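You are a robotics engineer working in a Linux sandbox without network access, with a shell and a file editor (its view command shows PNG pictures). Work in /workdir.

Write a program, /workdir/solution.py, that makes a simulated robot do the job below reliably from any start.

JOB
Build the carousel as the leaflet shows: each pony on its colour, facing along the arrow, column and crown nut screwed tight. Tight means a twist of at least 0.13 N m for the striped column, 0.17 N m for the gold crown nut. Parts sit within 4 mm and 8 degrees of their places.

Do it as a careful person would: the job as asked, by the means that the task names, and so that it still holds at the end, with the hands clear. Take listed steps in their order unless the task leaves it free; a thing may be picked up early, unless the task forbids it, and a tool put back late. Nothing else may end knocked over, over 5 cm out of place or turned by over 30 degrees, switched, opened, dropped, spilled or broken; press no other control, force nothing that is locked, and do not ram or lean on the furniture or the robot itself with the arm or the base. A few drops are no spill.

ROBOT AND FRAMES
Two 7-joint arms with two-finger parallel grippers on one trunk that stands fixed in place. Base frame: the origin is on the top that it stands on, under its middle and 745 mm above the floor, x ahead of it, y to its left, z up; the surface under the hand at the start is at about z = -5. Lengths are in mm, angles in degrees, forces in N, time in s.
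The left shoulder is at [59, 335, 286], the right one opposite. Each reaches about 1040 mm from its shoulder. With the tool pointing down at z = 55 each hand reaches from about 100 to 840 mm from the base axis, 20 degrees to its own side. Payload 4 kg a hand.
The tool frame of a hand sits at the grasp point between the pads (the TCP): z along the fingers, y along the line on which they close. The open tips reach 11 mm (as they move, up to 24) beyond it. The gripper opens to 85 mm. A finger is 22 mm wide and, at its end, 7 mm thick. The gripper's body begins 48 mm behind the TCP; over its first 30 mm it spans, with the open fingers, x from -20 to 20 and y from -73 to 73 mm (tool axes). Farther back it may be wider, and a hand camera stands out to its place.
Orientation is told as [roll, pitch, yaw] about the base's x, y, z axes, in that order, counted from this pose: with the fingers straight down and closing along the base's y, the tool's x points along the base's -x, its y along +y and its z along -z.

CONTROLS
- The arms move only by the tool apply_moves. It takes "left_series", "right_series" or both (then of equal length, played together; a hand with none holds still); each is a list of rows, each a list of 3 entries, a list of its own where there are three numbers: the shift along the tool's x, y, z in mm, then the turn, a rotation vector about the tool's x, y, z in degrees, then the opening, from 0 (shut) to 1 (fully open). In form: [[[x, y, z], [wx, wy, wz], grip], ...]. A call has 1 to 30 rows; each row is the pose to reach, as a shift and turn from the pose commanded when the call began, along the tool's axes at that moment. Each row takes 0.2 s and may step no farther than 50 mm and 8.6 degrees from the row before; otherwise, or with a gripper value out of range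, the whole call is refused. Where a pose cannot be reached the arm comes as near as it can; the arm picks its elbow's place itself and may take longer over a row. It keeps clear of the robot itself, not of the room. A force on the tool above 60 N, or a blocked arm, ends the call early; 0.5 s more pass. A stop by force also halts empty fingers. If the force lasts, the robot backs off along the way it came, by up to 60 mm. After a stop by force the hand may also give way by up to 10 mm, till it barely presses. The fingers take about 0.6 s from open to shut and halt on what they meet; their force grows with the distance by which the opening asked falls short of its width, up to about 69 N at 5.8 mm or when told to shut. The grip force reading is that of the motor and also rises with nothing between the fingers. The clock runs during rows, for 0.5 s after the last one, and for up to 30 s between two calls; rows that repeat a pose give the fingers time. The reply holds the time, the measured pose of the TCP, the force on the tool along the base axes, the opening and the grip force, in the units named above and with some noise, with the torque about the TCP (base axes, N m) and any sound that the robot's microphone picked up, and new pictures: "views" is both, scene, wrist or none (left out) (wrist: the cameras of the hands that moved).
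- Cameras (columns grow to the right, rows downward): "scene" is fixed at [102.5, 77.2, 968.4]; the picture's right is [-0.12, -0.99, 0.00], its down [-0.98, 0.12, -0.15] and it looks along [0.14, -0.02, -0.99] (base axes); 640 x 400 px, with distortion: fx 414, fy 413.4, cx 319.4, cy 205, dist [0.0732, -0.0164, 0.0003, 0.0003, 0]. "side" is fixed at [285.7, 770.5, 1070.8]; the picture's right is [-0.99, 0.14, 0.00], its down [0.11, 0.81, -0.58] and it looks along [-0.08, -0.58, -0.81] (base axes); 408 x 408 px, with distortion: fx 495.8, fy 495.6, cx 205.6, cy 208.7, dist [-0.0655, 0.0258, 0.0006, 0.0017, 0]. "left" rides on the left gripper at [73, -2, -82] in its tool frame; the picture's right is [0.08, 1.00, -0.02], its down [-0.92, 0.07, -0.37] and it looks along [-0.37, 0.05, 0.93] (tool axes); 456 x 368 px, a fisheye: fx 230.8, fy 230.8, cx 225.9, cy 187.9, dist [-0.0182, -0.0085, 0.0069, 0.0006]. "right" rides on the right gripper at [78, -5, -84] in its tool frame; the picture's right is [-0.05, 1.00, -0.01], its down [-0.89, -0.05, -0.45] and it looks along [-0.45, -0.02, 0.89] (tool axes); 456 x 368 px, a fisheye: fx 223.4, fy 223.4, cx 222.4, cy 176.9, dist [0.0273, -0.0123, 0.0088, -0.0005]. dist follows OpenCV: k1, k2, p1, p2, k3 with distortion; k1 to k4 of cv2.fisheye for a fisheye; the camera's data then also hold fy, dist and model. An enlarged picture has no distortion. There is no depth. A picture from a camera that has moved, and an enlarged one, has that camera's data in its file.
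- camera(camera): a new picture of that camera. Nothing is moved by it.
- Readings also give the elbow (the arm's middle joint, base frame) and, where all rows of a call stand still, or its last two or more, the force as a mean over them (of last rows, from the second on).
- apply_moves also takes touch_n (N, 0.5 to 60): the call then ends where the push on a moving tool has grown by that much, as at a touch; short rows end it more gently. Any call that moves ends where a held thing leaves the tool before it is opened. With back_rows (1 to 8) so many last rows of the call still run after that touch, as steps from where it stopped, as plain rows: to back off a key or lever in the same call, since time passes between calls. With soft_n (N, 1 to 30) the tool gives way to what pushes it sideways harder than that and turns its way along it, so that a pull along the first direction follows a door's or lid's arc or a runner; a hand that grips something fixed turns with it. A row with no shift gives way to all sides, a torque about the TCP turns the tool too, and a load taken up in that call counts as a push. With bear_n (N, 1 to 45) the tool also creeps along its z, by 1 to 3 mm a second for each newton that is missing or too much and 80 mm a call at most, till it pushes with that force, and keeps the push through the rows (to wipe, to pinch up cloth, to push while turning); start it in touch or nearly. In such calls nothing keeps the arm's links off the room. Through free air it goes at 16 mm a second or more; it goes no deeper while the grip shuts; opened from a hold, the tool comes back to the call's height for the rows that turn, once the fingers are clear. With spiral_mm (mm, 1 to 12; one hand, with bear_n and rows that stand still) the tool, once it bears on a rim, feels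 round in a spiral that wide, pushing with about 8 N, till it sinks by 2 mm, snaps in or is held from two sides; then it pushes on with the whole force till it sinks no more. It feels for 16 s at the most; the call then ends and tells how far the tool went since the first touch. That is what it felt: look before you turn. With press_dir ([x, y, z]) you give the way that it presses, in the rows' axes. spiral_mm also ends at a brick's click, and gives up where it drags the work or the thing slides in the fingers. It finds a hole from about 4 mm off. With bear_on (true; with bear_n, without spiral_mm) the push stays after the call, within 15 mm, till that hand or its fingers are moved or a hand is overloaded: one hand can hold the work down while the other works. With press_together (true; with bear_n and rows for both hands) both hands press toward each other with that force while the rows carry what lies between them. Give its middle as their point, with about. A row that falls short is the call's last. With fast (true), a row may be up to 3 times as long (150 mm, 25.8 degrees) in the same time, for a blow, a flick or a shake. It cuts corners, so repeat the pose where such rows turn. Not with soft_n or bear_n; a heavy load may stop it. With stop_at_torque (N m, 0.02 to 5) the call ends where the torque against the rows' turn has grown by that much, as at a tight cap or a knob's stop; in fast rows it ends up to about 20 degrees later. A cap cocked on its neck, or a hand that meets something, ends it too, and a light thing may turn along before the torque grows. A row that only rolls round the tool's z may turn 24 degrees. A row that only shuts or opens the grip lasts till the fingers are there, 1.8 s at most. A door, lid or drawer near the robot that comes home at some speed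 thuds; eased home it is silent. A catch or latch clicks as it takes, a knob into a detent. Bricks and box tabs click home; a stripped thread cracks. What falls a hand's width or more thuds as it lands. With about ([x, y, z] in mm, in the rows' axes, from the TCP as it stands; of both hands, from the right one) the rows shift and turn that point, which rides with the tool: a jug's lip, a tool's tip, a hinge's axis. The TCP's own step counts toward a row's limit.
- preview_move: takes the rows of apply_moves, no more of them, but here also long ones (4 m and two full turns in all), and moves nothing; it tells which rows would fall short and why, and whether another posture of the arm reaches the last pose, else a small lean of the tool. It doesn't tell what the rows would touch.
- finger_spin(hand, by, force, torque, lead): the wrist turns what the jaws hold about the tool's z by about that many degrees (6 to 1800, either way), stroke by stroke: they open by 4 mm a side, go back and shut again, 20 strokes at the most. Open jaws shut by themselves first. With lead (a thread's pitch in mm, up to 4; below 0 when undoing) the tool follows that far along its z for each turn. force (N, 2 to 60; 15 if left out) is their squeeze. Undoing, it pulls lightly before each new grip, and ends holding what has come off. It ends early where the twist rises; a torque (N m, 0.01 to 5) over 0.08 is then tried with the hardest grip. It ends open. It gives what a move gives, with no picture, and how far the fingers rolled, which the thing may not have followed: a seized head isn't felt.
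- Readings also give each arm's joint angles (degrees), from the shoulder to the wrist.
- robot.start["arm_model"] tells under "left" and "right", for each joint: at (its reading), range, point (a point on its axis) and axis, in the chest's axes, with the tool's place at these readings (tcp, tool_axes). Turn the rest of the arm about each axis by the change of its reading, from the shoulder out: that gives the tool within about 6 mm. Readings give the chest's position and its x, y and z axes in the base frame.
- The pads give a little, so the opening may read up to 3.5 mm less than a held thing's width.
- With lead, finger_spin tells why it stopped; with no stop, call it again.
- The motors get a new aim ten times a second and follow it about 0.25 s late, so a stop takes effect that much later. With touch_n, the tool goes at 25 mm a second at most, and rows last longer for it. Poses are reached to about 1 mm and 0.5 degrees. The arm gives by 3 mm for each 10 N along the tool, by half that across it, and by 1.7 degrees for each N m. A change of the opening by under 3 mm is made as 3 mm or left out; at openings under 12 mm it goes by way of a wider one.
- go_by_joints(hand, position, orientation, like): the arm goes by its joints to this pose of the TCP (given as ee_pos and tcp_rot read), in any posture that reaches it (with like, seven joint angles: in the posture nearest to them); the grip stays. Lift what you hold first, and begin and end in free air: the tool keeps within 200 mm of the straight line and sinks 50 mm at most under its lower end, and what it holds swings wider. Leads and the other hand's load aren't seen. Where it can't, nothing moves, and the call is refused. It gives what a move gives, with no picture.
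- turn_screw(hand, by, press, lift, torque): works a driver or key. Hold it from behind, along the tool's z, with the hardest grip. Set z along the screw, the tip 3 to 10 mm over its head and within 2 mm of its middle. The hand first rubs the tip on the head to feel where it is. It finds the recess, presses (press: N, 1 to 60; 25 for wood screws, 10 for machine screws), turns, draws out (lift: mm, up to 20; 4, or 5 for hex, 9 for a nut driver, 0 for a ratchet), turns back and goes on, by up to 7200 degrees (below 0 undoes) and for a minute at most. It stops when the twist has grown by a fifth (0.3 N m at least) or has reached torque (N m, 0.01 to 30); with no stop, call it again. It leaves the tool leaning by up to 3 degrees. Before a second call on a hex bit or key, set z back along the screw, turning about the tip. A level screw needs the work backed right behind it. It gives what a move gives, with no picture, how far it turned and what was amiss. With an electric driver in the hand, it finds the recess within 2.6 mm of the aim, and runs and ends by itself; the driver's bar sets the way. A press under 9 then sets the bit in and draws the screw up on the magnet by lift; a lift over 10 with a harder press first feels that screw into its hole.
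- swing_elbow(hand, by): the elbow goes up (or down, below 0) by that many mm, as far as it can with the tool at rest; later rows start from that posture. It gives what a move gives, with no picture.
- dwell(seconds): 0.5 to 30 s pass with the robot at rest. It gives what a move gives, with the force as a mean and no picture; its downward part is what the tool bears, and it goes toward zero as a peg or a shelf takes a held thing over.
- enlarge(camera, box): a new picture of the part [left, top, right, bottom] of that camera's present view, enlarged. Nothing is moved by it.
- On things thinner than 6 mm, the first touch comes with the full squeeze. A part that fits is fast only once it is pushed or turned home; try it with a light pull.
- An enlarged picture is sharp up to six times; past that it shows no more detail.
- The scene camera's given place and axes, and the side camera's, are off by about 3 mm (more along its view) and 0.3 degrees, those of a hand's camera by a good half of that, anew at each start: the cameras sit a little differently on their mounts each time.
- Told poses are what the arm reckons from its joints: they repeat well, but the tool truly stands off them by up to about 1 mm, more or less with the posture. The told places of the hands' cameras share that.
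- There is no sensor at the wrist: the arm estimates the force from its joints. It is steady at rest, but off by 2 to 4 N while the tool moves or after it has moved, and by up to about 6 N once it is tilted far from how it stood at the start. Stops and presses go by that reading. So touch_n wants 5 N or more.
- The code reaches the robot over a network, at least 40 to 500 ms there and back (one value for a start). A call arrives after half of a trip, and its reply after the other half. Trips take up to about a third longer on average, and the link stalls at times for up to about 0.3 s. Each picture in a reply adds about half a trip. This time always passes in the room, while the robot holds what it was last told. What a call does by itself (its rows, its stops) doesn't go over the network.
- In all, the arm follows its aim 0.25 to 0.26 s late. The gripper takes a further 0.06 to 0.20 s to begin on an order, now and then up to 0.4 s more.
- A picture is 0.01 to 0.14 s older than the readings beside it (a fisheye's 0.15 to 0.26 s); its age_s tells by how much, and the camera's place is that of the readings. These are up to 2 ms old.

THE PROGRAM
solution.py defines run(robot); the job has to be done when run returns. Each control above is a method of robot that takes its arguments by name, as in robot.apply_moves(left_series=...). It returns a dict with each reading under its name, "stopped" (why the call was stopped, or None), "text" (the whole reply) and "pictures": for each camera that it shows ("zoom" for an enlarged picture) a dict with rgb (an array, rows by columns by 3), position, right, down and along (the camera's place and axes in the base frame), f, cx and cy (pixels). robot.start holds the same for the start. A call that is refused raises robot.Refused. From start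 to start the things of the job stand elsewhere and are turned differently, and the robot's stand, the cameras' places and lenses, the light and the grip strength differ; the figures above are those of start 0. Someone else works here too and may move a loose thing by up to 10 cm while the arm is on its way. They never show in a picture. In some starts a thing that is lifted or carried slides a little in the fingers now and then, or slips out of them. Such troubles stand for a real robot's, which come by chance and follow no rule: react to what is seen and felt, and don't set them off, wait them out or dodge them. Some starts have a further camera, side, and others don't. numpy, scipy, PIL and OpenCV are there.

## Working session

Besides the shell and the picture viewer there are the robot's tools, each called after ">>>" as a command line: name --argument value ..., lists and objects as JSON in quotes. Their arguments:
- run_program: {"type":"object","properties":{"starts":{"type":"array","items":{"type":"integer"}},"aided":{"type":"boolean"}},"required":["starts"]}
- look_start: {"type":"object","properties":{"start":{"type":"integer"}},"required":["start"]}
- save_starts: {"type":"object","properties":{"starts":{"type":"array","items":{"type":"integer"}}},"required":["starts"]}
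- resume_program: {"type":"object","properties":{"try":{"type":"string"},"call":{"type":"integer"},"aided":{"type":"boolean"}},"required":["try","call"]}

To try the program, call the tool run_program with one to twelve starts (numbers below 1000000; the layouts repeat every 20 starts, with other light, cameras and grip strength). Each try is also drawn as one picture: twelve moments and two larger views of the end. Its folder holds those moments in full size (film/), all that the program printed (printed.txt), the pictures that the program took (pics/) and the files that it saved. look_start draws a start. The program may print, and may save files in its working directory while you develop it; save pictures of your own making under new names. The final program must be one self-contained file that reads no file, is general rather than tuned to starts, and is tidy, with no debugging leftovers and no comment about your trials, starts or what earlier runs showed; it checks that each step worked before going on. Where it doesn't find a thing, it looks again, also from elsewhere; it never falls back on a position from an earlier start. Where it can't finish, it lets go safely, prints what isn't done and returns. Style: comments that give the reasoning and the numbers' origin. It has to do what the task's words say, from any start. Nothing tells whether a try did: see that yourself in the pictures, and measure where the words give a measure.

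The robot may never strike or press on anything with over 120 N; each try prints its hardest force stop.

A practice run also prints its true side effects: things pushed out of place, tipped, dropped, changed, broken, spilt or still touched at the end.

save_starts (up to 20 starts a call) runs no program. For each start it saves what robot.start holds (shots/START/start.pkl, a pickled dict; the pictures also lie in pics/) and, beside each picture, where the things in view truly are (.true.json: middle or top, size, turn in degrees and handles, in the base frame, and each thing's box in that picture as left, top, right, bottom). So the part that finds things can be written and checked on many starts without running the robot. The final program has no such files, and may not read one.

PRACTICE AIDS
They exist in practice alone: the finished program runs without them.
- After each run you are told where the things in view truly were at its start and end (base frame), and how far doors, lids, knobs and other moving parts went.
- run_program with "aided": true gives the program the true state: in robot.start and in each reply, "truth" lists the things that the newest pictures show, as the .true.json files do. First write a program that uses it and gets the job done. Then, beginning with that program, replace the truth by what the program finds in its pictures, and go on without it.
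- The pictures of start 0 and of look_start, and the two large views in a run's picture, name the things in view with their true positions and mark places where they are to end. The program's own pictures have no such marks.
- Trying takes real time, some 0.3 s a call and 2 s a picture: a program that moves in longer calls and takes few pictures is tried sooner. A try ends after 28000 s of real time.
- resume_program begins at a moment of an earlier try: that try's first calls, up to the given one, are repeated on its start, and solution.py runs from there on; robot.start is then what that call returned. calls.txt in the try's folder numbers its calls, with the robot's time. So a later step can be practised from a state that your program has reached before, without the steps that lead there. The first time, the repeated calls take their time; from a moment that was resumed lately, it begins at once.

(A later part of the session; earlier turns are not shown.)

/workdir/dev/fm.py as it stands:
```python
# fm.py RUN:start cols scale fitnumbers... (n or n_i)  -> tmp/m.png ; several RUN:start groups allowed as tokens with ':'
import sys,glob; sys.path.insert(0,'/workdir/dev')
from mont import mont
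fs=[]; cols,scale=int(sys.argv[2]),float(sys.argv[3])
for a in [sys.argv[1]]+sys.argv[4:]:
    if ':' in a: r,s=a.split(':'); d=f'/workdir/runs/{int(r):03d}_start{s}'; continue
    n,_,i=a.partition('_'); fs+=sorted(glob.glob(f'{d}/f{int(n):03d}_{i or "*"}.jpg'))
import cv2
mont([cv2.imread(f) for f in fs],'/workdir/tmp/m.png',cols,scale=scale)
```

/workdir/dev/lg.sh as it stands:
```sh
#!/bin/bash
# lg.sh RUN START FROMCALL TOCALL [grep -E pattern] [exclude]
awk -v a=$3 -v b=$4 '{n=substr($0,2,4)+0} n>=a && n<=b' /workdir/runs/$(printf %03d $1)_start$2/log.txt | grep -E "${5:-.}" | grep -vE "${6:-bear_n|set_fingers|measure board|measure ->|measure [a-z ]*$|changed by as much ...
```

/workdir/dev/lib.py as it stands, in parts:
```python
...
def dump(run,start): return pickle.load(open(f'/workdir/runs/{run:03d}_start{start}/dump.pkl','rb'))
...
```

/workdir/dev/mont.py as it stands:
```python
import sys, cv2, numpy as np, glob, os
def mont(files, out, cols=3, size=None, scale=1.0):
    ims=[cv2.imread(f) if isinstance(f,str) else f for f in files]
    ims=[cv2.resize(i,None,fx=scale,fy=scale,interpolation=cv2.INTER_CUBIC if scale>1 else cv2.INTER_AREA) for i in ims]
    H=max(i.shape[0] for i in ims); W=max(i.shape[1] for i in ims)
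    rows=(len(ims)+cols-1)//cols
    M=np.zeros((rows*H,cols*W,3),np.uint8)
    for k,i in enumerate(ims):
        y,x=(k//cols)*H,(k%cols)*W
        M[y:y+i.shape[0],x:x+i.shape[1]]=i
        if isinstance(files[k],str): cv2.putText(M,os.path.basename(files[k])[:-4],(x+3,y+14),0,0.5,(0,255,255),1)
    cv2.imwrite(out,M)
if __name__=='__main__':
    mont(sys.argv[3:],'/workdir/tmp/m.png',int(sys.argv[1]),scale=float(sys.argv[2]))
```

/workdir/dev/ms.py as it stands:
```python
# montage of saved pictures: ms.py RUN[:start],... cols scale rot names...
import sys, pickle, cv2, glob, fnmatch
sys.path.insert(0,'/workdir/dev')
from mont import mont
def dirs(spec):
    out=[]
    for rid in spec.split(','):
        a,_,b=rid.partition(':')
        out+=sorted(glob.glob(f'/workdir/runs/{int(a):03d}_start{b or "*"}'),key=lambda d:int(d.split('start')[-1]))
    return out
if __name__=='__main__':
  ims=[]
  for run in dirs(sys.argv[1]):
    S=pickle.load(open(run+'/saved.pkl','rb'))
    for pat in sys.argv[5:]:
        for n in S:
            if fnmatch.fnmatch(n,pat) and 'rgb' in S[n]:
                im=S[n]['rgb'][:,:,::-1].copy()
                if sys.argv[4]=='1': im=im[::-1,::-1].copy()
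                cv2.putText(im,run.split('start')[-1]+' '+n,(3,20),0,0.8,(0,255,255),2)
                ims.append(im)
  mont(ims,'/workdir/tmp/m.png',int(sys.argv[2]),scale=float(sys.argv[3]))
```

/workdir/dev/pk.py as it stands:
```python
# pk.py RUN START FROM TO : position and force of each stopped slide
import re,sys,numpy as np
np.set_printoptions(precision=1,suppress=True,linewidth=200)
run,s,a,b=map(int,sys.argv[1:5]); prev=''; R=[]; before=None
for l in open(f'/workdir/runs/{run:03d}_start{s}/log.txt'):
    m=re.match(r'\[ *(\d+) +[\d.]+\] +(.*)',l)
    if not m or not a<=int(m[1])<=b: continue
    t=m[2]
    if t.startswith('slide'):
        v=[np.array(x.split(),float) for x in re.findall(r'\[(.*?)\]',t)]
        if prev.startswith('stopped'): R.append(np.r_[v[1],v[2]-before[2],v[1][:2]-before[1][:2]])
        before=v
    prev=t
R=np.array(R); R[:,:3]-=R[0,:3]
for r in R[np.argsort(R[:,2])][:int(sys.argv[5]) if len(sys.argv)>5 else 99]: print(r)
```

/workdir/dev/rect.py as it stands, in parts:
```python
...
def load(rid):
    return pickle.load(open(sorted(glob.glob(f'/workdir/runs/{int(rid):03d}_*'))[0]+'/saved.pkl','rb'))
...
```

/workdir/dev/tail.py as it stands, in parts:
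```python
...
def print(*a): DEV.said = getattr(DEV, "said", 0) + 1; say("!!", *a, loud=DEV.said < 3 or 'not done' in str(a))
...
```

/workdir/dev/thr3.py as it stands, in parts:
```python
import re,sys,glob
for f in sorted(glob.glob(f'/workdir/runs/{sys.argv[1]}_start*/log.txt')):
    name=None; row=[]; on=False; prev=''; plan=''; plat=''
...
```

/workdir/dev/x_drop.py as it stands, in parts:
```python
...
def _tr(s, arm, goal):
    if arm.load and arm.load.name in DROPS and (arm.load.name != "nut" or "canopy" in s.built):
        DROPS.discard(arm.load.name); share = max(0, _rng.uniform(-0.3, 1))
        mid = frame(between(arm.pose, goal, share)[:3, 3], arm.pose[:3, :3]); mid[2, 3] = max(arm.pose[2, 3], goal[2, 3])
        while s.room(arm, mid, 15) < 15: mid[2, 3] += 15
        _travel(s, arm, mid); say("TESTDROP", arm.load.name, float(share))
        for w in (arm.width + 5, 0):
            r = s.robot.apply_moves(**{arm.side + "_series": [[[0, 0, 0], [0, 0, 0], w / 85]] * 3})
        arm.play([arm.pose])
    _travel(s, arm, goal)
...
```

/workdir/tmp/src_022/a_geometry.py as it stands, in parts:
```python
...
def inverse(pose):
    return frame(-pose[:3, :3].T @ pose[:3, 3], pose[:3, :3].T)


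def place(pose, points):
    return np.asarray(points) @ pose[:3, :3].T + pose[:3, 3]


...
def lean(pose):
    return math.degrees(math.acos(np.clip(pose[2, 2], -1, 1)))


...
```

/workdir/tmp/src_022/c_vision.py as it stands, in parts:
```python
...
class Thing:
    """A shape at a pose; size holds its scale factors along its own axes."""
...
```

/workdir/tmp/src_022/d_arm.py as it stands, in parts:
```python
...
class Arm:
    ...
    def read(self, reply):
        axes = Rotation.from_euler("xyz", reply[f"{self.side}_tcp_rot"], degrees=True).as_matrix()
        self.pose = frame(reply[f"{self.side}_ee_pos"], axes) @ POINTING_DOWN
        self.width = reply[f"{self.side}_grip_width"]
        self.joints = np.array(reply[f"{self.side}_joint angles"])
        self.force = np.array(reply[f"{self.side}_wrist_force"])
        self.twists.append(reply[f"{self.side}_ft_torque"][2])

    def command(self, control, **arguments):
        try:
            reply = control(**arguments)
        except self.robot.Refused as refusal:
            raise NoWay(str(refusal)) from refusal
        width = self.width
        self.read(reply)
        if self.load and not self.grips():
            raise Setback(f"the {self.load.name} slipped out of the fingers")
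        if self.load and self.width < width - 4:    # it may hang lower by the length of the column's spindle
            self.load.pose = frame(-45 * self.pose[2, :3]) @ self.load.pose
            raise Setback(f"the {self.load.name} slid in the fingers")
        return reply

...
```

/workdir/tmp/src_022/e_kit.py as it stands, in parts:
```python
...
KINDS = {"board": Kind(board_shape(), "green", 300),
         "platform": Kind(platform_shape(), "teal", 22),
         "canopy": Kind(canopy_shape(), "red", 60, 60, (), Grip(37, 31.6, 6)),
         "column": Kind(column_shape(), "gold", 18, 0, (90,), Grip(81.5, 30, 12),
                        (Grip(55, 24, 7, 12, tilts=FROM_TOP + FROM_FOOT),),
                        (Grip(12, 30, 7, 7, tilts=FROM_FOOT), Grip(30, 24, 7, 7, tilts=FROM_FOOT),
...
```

View /workdir/tmp/m.png

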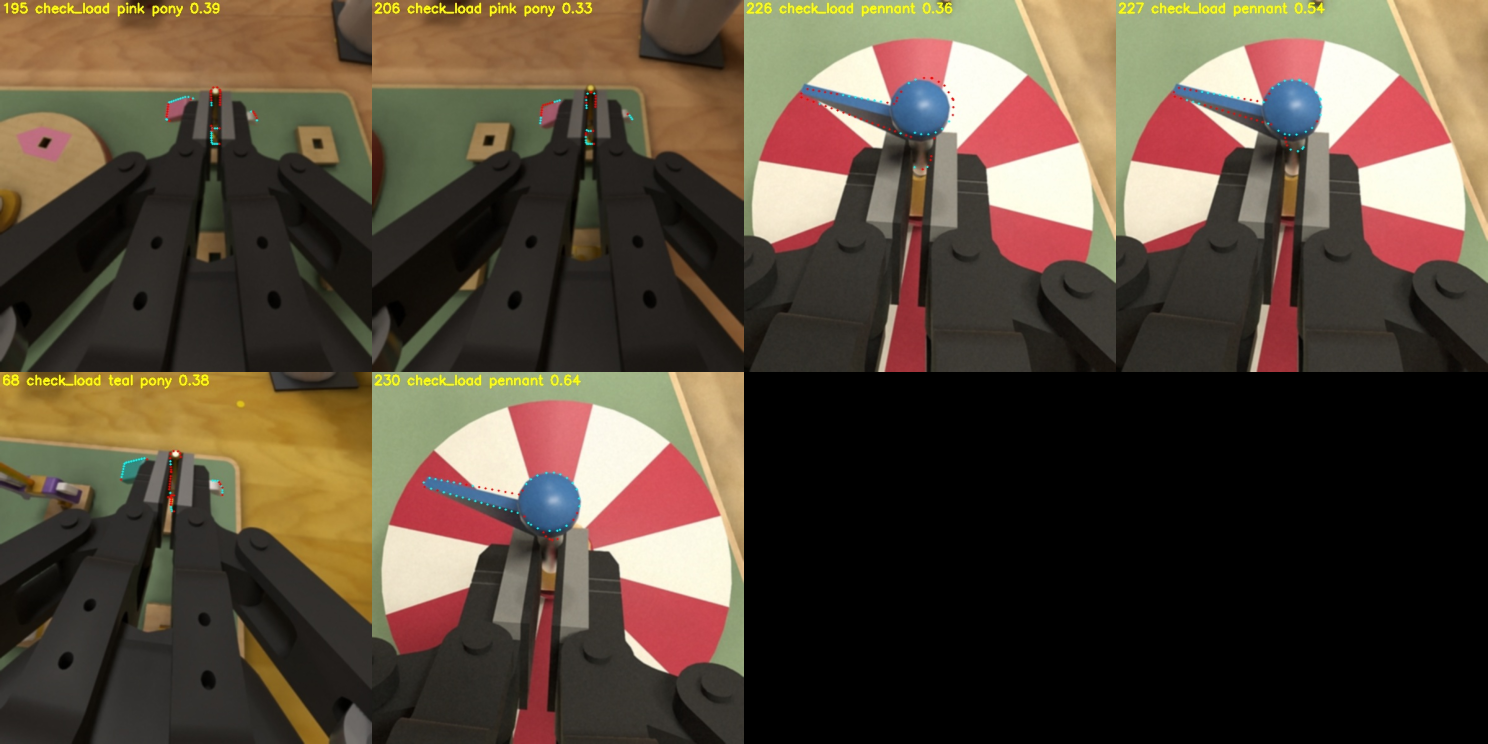

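```bash
cd /workdir
cat > dev/slips.py <<'E'
# slips.py RUNGLOB : real slips, with the last moves before them and where the part was found
import re,glob,sys
for f in sorted(glob.glob(f'/workdir/runs/{sys.argv[1]}_start*/log.txt')):
    L=[' '.join(l.split()) for l in open(f)]
    for i,l in enumerate(L):
        if ('slipped out' in l or 'slid in' in l) and '!!' in l:
            j=max(k for k in range(i) if re.search(r'\] (put|grasp)$',L[k])); j0=max(k for k in range(i) if L[k].endswith('] grasp'))
            if any('TESTDROP' in x for x in L[j0:i]): continue
            name=l.split('!! the ')[1].split(' sli')[0]; n=lambda x:int(re.match(r'\[ ?(\d+)',x)[1])
            ms=[x for x in L[i:i+150] if f'measure {name} m=0.' in x and float(x.split('m=')[1][:4])>.5]
            plan=[x for x in L[:j0] if 'plan ->' in x][-1]
            print(f[14:-8],n(l),name,'calls since put',n(l)-n(L[j]),'swings',sum('swing' in x for x in L[j:i]),re.search(r'h\S+',plan.split('->')[1][6:])[0],re.findall(r'\[([^\]]*)\]',plan)[1],'->',ms and re.sub(r'.*moved \[.*?\] | \| err.*','',ms[0]))
E
python3 dev/slips.py '0[12]?'; cat dev/tdrop.py
```

```text
013_start0 217 pink pony calls since put 3 swings 0 h89 214.3 218.9 105.8 -> [206.7 230.4 0.2] yaw -79.4 lean 6.9
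013_start3 629 canopy calls since put 4 swings 0 h37  343.1 -184.1 52.5 -> [ 343. -186.1 -3.4] yaw 31.5 lean 0.3
016_start15 293 pink pony calls since put 3 swings 0 h89 353.5 164.2 101.9 -> [356.6 178.4 -5. ] yaw -95.7 lean 6.6
021_start29 329 teal pony calls since put 4 swings 0 h89 207. 202.8 103.6 -> [206.7 215.3 -2.5] yaw -78.5 lean 6.5
021_start29 1127 pennant calls since put 3 swings 0 h22 380.8 224.3 23.  -> [403.1 240.2 -0.2] yaw -49.7 lean 87.9
021_start32 109 nut calls since put 7 swings 1 h11  75.2 -193. 26.6 -> [430.4 -83.3 20.1] yaw -175.2 lean 114.6
021_start36 78 nut calls since put 5 swings 0 h11 387.4 67.2 30.2 -> [436.6 149. 19.8] yaw -21.3 lean 114.8
021_start36 327 teal pony calls since put 3 swings 0 h89 232.9 135.5 107.  -> [234.2 147.4 -0. ] yaw -93.8 lean 6.6
021_start36 389 purple pony calls since put 4 swings 0 h89 317.2 130. 107.1 -> [340.8 130.2 6. ] yaw -171.2 lean 89.9
021_start36 428 purple pony calls since put 9 swings 1 h90 355.5 34.9 27.4 -> [235. 145.9 0.7] yaw 86.0 lean 9.3
021_start38 450 yellow pony calls since put 4 swings 0 h89 280.3 128. 106.2 -> []
021_start39 684 yellow pony calls since put 5 swings 0 h89 201.3 190. 109.1 -> []
022_start44 763 purple pony calls since put 142 swings 2 h90 404.9 -83.3 28.8 -> [261.4 59.2 25. ] yaw 69.6 lean 102.0
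022_start46 660 canopy calls since put 3 swings 0 h37  289.6 -218.7 55.9 -> [ 290.1 -220.4 -0.6] yaw 13.2 lean 0.4
022_start48 536 pink pony calls since put 5 swings 0 h89 194.4 234.4 110.8 -> [264.5 166.7 17.9] yaw -71.9 lean 81.0
# tdrop.py SEED name reps : random lying poses, is there a plan chain?
__name__='x'
exec(open('/workdir/dev/tplan.py').read())
exec(open('/workdir/dev/why.py').read().split('\n',1)[1])
rng=np.random.default_rng(int(sys.argv[1])); name=sys.argv[2].replace('_',' '); bad=0; n=0; steps=[]
while n<int(sys.argv[3]):
    s=rng.integers(20); j=layout(s,rng)
    for m in SEATS:
        if m==name: break
        j.poses[m]=j.goal(SEATS[m])@shift(z=-THREAD*(m in TIGHT)); j.built.append(m)
    b=j.thing('board'); a=b.to_own(j.thing(name).middle); c=a+rng.uniform(0,1)*(np.array([0,-20,0])-a)+rng.normal(0,50,3)
    if 'init' in sys.argv: c=np.array([-220,90,0])+rng.normal(0,65,3)
    R=upright((0,0,0),rng.uniform(0,360))@turn(X,rng.uniform(40,140) if 'any' in sys.argv else rng.choice(KINDS[name].tilts))@turn(Z,rng.uniform(0,360)*('any' in sys.argv)); th=j.thing(name,R); P=frame(b.to_base(c)-th.middle)@R
    P[2,3]+=b.pose[2,3]-5.7-j.thing(name,P).to_base(th.shape.corners)[:,2].min()
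    if j.thing(name,shift(z=.3)@P).clearance([b],1)<0: P[2,3]+=5.7
    if j.thing(name,shift(z=.3)@P).clearance(j.others(name)+[b],1)<0: continue
    n+=1; j.poses[name]=P; k=0
    while True:
        th=j.thing(name); p=j.choose(th,inverse(j.goal(SEATS[name]))@th.pose)
        if p is None and j.wary: j.wary=False; continue
        if p is None or k>4: bad+=1; print('layout',s,'step',k,end=' '); why(j,name,3); break
        j.poses[name]=j.goal(p.seat); k+=1
        if p.seat.base!='board': steps.append(k); break
print(name,'bad',bad,'of',n,np.bincount(steps))
```

```bash
cd /workdir; cat dev/ed.py dev/tplan.py; cat dev/tfit.py dev/ttum.py
```

```text
def sub(f,a,b):
    f='/workdir/'+f if '/' in f else __import__('glob').glob(f'/workdir/src/{f}*')[0]
    s=open(f).read(); assert s.count(a)==1,(f,s.count(a),a); open(f,'w').write(s.replace(a,b))

def cut(f,a,b,new):
    """replace from a up to (not including) b"""
    import glob
    f=glob.glob(f'/workdir/src/{f}*')[0]; s=open(f).read(); i=s.index(a); j=s.index(b,i); open(f,'w').write(s[:i]+new+s[j:])
exec(open('/workdir/dev/lib.py').read())
KEY = {"nut": "crown nut", "board": "work board", "platform": "carousel platform", "column": "striped column", "canopy": "striped canopy", "pennant": "blue pennant"}
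def layout(s,rng):
    T={}
    for f in glob.glob(f'/workdir/shots/{s}/pics/*.true.json'):
        for t in json.load(open(f))['things']: T[t['name']]=t
    g=lambda n: next((t for k,t in T.items() if KEY.get(n,n.replace(' pony',' carousel pony')) in k),None)
    j=Job(FakeRobot(s)); sx=g('board')['size'][0]/660; j.size=np.array([sx,sx,g('column')['size'][2]/130]); j.parked=set(j.arms)
    zb=g('column')['centre'][2]-65*j.size[2]
    j.poses['board']=upright([*g('board')['centre'][:2],zb],g('board')['yaw'])
    for n in PARTS:
        t=g(n)
        if t is None: continue
        R=upright((0,0,0),t['yaw'])
        if t['tilt']>30: R=upright((0,0,0),rng.uniform(0,360))@turn(X,min(t['tilt'],115)*rng.choice([-1,1]))
        th=j.thing(n,R); P=frame(t['centre']-th.middle)@R
        if t['tilt']>30:
            b=j.thing('board').to_own(np.array(t['centre'])); fl=zb-(0 if abs(b[0])<330 and abs(b[1])<140 else 5.7)
            P[2,3]+=fl-j.thing(n,P).to_base(th.shape.corners)[:,2].min()
        j.poses[n]=P
    return j
def ptxt(p): return f"{p[:3,3].round()} y{heading(p):.0f} l{180-lean(p):.0f}"
if __name__=='__main__':
  rng=np.random.default_rng(int(sys.argv[1]))
  for s in eval(sys.argv[2]):
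    j=layout(s,rng); out=[]
    for n in SEATS:
        for k in range(4):
            if n not in j.poses: break
            th=j.thing(n); t0=time.time(); c=th.to_base(th.shape.corners)
            try: j.vantage(th.middle,165+np.ptp(c[:,2])/2,(-60,60),c[::5],n)
            except Setback: out.append('NOLOOK')
            t1=time.time()
            off=inverse(j.goal(SEATS[n]))@th.pose
            p=j.choose(th,off); t2=time.time()
            if p is None: out.append(f'{n[:3]}:NOPLAN({t2-t1:.0f}s)'); break
            g=j.goal(p.seat)
            out.append(f'{n[:3]}:{p.arm.side[0]}{180-lean(th.pose@p.hold):.0f}>{p.seat.base[:2]}{"_" if lean(g)>30 else ""}'+(f'({t2-t1:.0f}s)' if t2-t1>2.5 else '')+(f'h{p.grip.height}' if n=='pennant' else ''))
            j.poses[n]=g@turn(Z,p.seat.sweep*(n=='pennant'))
            if p.seat.base!='board' and (n!='pennant' or abs(wrap(heading(j.poses[n])-heading(j.goal(SEATS[n]))))<7): break
        j.poses[n]=j.goal(SEATS[n])@shift(z=-THREAD*(n in TIGHT)); j.built.append(n)
    print(s,' '.join(out),flush=True)
# benchmark of close fits: tfit.py [variant file]
from lib import *
import re,collections
KEY = {"nut": "crown nut", "platform": "carousel platform", "column": "striped column", "canopy": "striped canopy", "pennant": "blue pennant"}
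def cases():
    out=[]
    for d in sorted(glob.glob('/workdir/runs/021_start*')+glob.glob('/workdir/runs/017_start*')):
        D=pickle.load(open(d+'/dump.pkl','rb')); V=D['views']; ks=sorted(V); done=set()
        for l in open(d+'/log.txt'):
            m=re.match(r'\[ *(\d+) +[\d.]+\] +fit#(\d+) (measure|sight) ([a-z ]+) m=([\d.]+) moved.*err \[(.*?)\].* age (\d+)',l)
            if not m or m[4]=='board' or int(m[7])>3 or np.linalg.norm([float(x) for x in m[6].split()])>4: continue
            c=int(m[1]); name=m[4]
            if (c,name) in done or c not in V: continue
            done.add((c,name)); i=ks.index(c)
            if m[3]=='measure':
                if i+1>=len(ks): continue
                vs=[V[ks[i-1]],V[c]]; st=V[ks[i+1]]['state']
            else: vs=[V[c]]; st=V[c]['state']
            k=KEY.get(name,name.replace(' pony',' carousel pony')); t=[t for v in vs for t in v['truth'] or [] if k in t['name']]
            if name in st['poses'] and t: out.append((d.split('/')[-1],c,m[3],name,vs,st,t[-1]))
    return out
if __name__=='__main__':
    if not os.path.exists('/workdir/tmp/cases.pkl'): pickle.dump(cases(),open('/workdir/tmp/cases.pkl','wb'))
    C=pickle.load(open('/workdir/tmp/cases.pkl','rb')); R=collections.defaultdict(list)
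    import lib
    if len(sys.argv)>2: exec(open(sys.argv[2]).read(),lib.__dict__)
    j=fakejob(0,C[0][5])
    for n,(d,c,who,name,vs,st,t) in enumerate(C):
        if name.split()[-1] not in sys.argv[1] or ('pony' in name and n%3): continue
        j.poses,j.size,j.built=dict(st['poses']),st['size'],list(st['built']); views=[dview(v) for v in vs]; th=j.thing(name)
        if np.linalg.norm(th.middle-t['centre'])>5: continue
        o,m=lib.fit(th,views,[5,5,5,8,8,8],j.others(name),reach=4) if who=='measure' else lib.fit(th,views,[3,3,.3,1,1,3],j.others(name),reach=4)
        R[who,name.split()[-1],'up' if stands(o) else 'lies'].append([m,*(o.middle-t['centre']),lean(o.pose)-t['tilt']])
    for k,v in sorted(R.items()):
        v=np.array(v); print(k,len(v),'m low',np.sort(v[:,0])[:4],'med %.2f'%np.median(v[:,0]),'bias',v[:,1:].mean(0),'sd',v[:,1:].std(0))
from lib import *
import lib
lib.CUT=float(sys.argv[1])
KEY = {"nut": "crown nut", "column": "striped column", "canopy": "striped canopy", "pennant": "blue pennant"}
ims=[]
for spec in sys.argv[2:]:
    run,s,name,a,b=spec.split(':'); name=name.replace('_',' '); V=dump(int(run),int(s))['views']; k=KEY.get(name,name.replace(' pony',' carousel pony'))
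    for c in sorted(V):
        t=[t for t in V[c]['truth'] or [] if k in t['name']]
        if not int(a)<=c<=int(b) or not t: continue
        t=t[0]; v=dview(V[c]); j=fakejob(int(s),V[c]['state']); kind=KINDS[name]
        if not v.shows(np.add(t['centre'],block((-25,25),(-25,25),[0]))).all(): continue
        px,st=colour_spots(v,kind.colour,kind.patch); d=np.linalg.norm(px-v.pixels(np.array(t['centre'],float)),axis=1)*v.grain(np.array(t['centre']))
        if not (d<45).any(): print(spec,c,'no spot'); continue
        p=px[np.argmax(st*(d<45))]; t0=time.time(); fl=j.poses['board'][2,3]
        G=tumble(j.thing(name),[v],kind.colour,np.array([v.on_plane(p[None],fl+h)[0] for h in (10,25,40)])); t1=time.time()
        G=align(G,[v],grid(1.5,1,1,0),j.others(name),count=4)
        th,m=best_fit(G,[v],[4,4,8,10,10,10],j.others(name),None,6,lead=0)
        print(spec,c,V[c]['side'],f"grain {v.grain(th.middle):.2f} rank {(st>st[np.argmax(st*(d<45))]).sum()} m {m:.2f}",th.middle-t['centre'],round(lean(th.pose)),t['tilt'],f"{t1-t0:.1f} {time.time()-t1:.1f}s")
        im=overlay(v,[th],'',1); u=v.pixels(np.array(t['centre'],float)); r=75/v.grain(np.array(t['centre'])); ims.append(cv2.resize(cv2.getRectSubPix(im,(int(2*r),int(2*r)),tuple(u)),(250,250)))
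mont(ims,'/workdir/tmp/m.png',6)
```

```bash
cd /workdir; W=150 dev/lg.sh 22 43 318 407 'teal|spot' | head -32; W=150 dev/lg.sh 22 48 666 700 'yellow|spot' | head -16; python3 dev/fm.py 22:43 4 0.6 $(grep -m1 -E '\[ 3[2-9][0-9].*measure teal pony m' runs/022_start43/log.txt | sed 's/.*fit#\([0-9]*\).*/\1/') 22:48 $(grep -m1 -E '\[ 6[6-9][0-9].*measure yellow pony m=0.[0-3]' runs/022_start48/log.txt | sed 's/.*fit#\([0-9]*\).*/\1/')
```

```text
318 !! the teal pony slipped out of the fingers
326 advance teal pony
332 fit#53 measure teal pony m=0.04 [239.8 63.6 133.5] yaw -81.0 lean 5.7 | err [-4.2 79.2 138.1] yaw -2 tilt 81
332 spot -> teal pony m=0.10 [368.7 168.1 2.6] yaw -86.0 lean 90.0| err [76. 185. -42.4] yaw -7 tilt 81
332 spot -> teal pony m=0.09 [294. 55.8 142.5] yaw 97.2 lean 1.5| err [51.9 78.3 147.3] yaw 176 tilt 81
332 fit#54 measure teal pony m=0.06 [268.1 14.1 133.4] yaw -23.6 lean 59.5 | err [4.2 72.4 114.2] yaw 55 tilt 81
332 fit#55 measure teal pony m=0.07 [265.1 10.9 139.7] yaw -13.0 lean 63.3 | err [2.6 71.7 117.5] yaw 66 tilt 81
332 fit#56 measure teal pony m=0.07 [282.3 13.8 160.1] yaw 77.2 lean 79.7 | err [3.8 68.9 123.4] yaw 156 tilt 81
332 fit#57 measure teal pony m=0.07 [276.1 18.1 155.6] yaw 85.4 lean 60.7 | err [6.4 73.8 134.5] yaw 164 tilt 81
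334 spot -> teal pony m=0.34 [261.4 -24.4 -3.2] yaw -11.9 lean 3.5| err [17.6 -6.2 1.6] yaw 67 tilt 81
342 spot -> teal pony m=0.40 [255.5 -40.4 -2.9] yaw -89.9 lean 6.2| err [7.3 -21.4 1.7] yaw -11 tilt 81
347 spot -> teal pony m=0.14 [240.6 142.1 142.9] yaw 71.9 lean 2.3| err [-0.3 163.1 147.7] yaw 151 tilt 81
353 spot -> teal pony m=0.29 [279.6 238.2 104.8] yaw 86.2 lean 147.5| err [41.4 233.3 17.4] yaw 165 tilt 81
357 spot -> teal pony m=0.32 [292.9 225.1 56.9] yaw 176.6 lean 113.5| err [55.9 291.4 -8.1] yaw -104 tilt 81
360 spot -> teal pony m=0.21 [249.4 205.4 -17.6] yaw 20.6 lean 30.1| err [2.4 201.9 -19.3] yaw 100 tilt 81
363 spot -> teal pony m=0.13 [263.6 -24.5 84.8] yaw 150.2 lean 163.1| err [23.3 -17.3 -8.1] yaw -131 tilt 81
368 spot -> teal pony m=0.21 [266.4 -37.2 20.2] yaw -21.6 lean 2.5| err [23.4 -14.4 25.] yaw 57 tilt 81
373 spot -> teal pony m=0.11 [182.5 217.4 93.7] yaw -46.0 lean 129.4| err [-41. 271.5 16.8] yaw 33 tilt 81
378 spot -> teal pony m=0.25 [277.8 -36.3 -4.5] yaw -4.2 lean 1.0| err [35.3 -14.5 0.4] yaw 75 tilt 81
382 spot -> teal pony m=0.15 [283.9 255.3 -22.2] yaw -0.2 lean 8.7| err [40.6 268.8 -17.9] yaw 79 tilt 81
389 spot -> teal pony m=0.23 [255.7 -37. 19.7] yaw -145.3 lean 1.8| err [11.2 -17.6 24.5] yaw -66 tilt 81
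394 spot -> teal pony m=0.16 [283.3 268.9 73.1] yaw -148.4 lean 135.1| err [51.3 323. -7.6] yaw -69 tilt 81
397 spot -> teal pony m=0.18 [269.6 273.6 86.2] yaw 161.0 lean 165.5| err [32.3 305.5 -7.2] yaw -120 tilt 81
401 spot -> teal pony m=0.30 [257.1 -36.5 -2.3] yaw -78.0 lean 2.6| err [16.4 -15.8 2.5] yaw 1 tilt 81
404 spot -> teal pony m=0.10 [370.7 -177.1 142.5] yaw -176.4 lean 0.5| err [126.9 -155.8 147.4] yaw -97 tilt 81
407 spot -> teal pony m=0.15 [271. -191.1 -4.2] yaw 128.0 lean 1.4| err [28.8 -169.5 0.7] yaw -153 tilt 81
407 !! the teal pony is not to be found
666 !! the yellow pony slipped out of the fingers
674 advance yellow pony
681 fit#146 measure yellow pony m=0.09 [297.8 59.4 28.6] yaw -70.8 lean 6.0 | err [-31.8 50.4 30.5] yaw 5 tilt 81
681 spot -> yellow pony m=0.35 [318.7 16.8 40.7] yaw -99.0 lean 3.2| err [-14.7 11.6 42.9] yaw -23 tilt 81
681 fit#147 measure yellow pony m=0.19 [316.7 17.9 34.9] yaw -93.5 lean 5.0 | err [-15.2 13.4 36.9] yaw -17 tilt 81
681 spot -> yellow pony m=0.55 [325.8 55.6 34.1] yaw 173.1 lean 71.0| err [-1.5 0.9 2.2] yaw -111 tilt 81
681 fit#148 measure yellow pony m=0.40 [324.4 56.5 37.2] yaw 179.1 lean 76.1 | err [-1. 0.9 0.9] yaw -105 tilt 81
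681 fit#149 measure yellow pony m=0.30 [300.4 54.8 96.] yaw 29.0 lean 95.8 | err [-15.5 0.6 41.3] yaw 105 tilt 81
681 fit#150 measure yellow pony m=0.20 [302.4 63.2 81.5] yaw -146.7 lean 80.1 | err [-18.5 7.7 40.8] yaw -71 tilt 81
681 fit#151 measure yellow pony m=0.21 [308.7 60.3 69.] yaw -140.8 lean 82.6 | err [-11.6 4.6 26.] yaw -65 tilt 81
681 fit#152 measure yellow pony m=0.30 [300.5 54.8 95.8] yaw 28.9 lean 95.8 | err [-15.4 0.6 41.1] yaw 105 tilt 81
683 spot -> yellow pony m=0.32 [210.6 304.7 1.1] yaw -85.0 lean 4.9| err [-125.5 292.9 3.] yaw -9 tilt 81
690 spot -> yellow pony m=0.26 [177.9 315.8 1.5] yaw -74.9 lean 2.2| err [-158.8 309. 3.6] yaw 1 tilt 81
694 spot -> yellow pony m=0.33 [63.7 -39. 40.8] yaw 28.5 lean 1.7| err [-272.3 -45.4 42.9] yaw 105 tilt 81
697 spot -> yellow pony m=0.42 [204.5 -62.1 1.2] yaw 32.2 lean 1.6| err [-131.2 -68. 3.4] yaw 108 tilt 81
```

View /workdir/tmp/m.png

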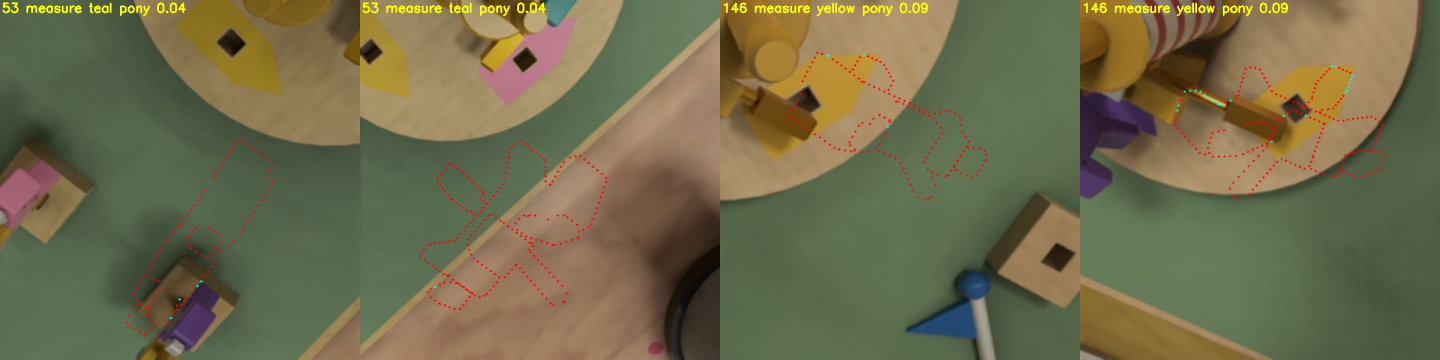

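```bash
cd /workdir; cat > tmp/t1.py <<'E'
exec(open('/workdir/dev/lib.py').read())
for nm in ('teal pony','pennant'):
    sh=KINDS[nm].shape; P=np.random.default_rng(0).uniform(sh.low,sh.high,(200000,3)); d=np.maximum.reduceat(P@sh.planes[:,:3].T+sh.planes[:,3],sh.firsts,axis=1); com=P[d.min(1)<0].mean(0); print(nm,com)
    H=ConvexHull(sh.corners); E=np.unique(H.equations.round(4),axis=0)
    for e in E:
        h=-(e[:3]@com+e[3]); p=com+h*e[:3]
        if (E[:,:3]@p+E[:,3]).max()<1e-2: print('  up',-e[:3],round(h,1))
out=[]
for d in sorted(glob.glob('runs/02[12]_start*')):
    V=pickle.load(open(d+'/dump.pkl','rb'))['views']; last={}
    for k in sorted(V):
        st=V[k]['state']
        for t in V[k]['truth'] or []:
            n=t['name'].replace(' carousel','')
            if 'pony' in n and n in st['poses'] and t['tilt']>12:
                th=Thing(n,KINDS[n].shape,st['poses'][n],st['size'])
                if np.linalg.norm(th.middle-t['centre'])<4 and abs(lean(th.pose)-t['tilt'])<4 and np.linalg.norm(last.get(n,0)-th.middle)>10:
                    last[n]=th.middle; out.append((*th.pose[2,:3],*place(inverse(st['poses']['board']),th.middle)))
out=np.array(out); print(len(out)); print(out[np.argsort(np.abs(out[:,1]))][:26])
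E
python3 tmp/t1.py
```

```text
teal pony [ 2.23 -0.01 51.43]
  up [0.95 0.   0.32] 30.2
  up [ 0.85 -0.   -0.53] 27.7
  up [-0.    1.    0.03] 6.0
  up [0. 0. 1.] 51.4
  up [-0.   -1.    0.03] 6.0
  up [-0.    1.    0.03] 6.0
  up [-0.   -1.    0.03] 6.0
  up [-0.7  -0.   -0.71] 32.1
  up [-0.99  0.    0.17] 24.8
pennant [ 2.33 -0.01 35.7 ]
  up [0.96 0.26 0.06] 7.1
  up [ 0.96 -0.26  0.06] 7.1
  up [-0.  0.  1.] 35.7
  up [-0.14  0.99  0.06] 4.6
  up [-0.14 -0.99  0.06] 4.6
  up [-0.59 -0.   -0.81] 18.6
  up [-0.82 -0.    0.57] 20.7
52
[[  -0.4    -0.      0.92  -78.38  -15.22   44.78]
 [  -0.63   -0.     -0.77 -320.64  -71.97   33.59]
 [  -0.98    0.      0.18  -65.31   -5.44   47.95]
 [  -0.99    0.      0.16 -117.5   -19.68   24.  ]
 [  -0.4     0.      0.92  -67.14   19.53   45.52]
 [  -0.78   -0.      0.63  -94.54  -53.06   31.8 ]
 [  -0.76    0.      0.65  -98.64  -58.42   32.94]
 [  -0.72   -0.01   -0.69  103.52   46.03   33.64]
 [  -0.99    0.02    0.16   10.4   -67.27   46.45]
 [   0.35    0.91    0.23  -60.36 -102.73   14.27]
 [  -0.22   -0.92   -0.32   78.1   -81.81   16.29]
 [   0.24   -0.95   -0.22 -255.98  -25.27   11.81]
 [  -0.23    0.96   -0.16 -149.58  -90.82   12.94]
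 [  -0.27    0.96    0.04 -158.73  -27.58   10.92]
 [  -0.2     0.96   -0.18 -130.33    4.75   13.12]
 [  -0.04    0.97   -0.24 -248.78 -122.8     6.68]
 [  -0.12   -0.97   -0.21 -169.12  -99.35   12.54]
 [   0.07    0.97   -0.22 -127.47 -109.62    8.85]
 [  -0.05    0.98   -0.21 -137.69  -47.34   11.68]
 [  -0.08    0.98   -0.18 -141.2  -132.02    4.29]
 [  -0.11   -0.98   -0.15  171.48  -37.24   11.26]
 [  -0.13    0.99    0.11 -196.76  -19.08    8.08]
 [   0.03   -0.99   -0.11  153.29  -17.75    6.53]
 [  -0.02    1.      0.04 -131.21  -47.81    4.19]
 [  -0.01    1.      0.03 -110.01  -37.19    3.24]
 [  -0.01   -1.      0.02  -86.     94.44    4.07]]
```

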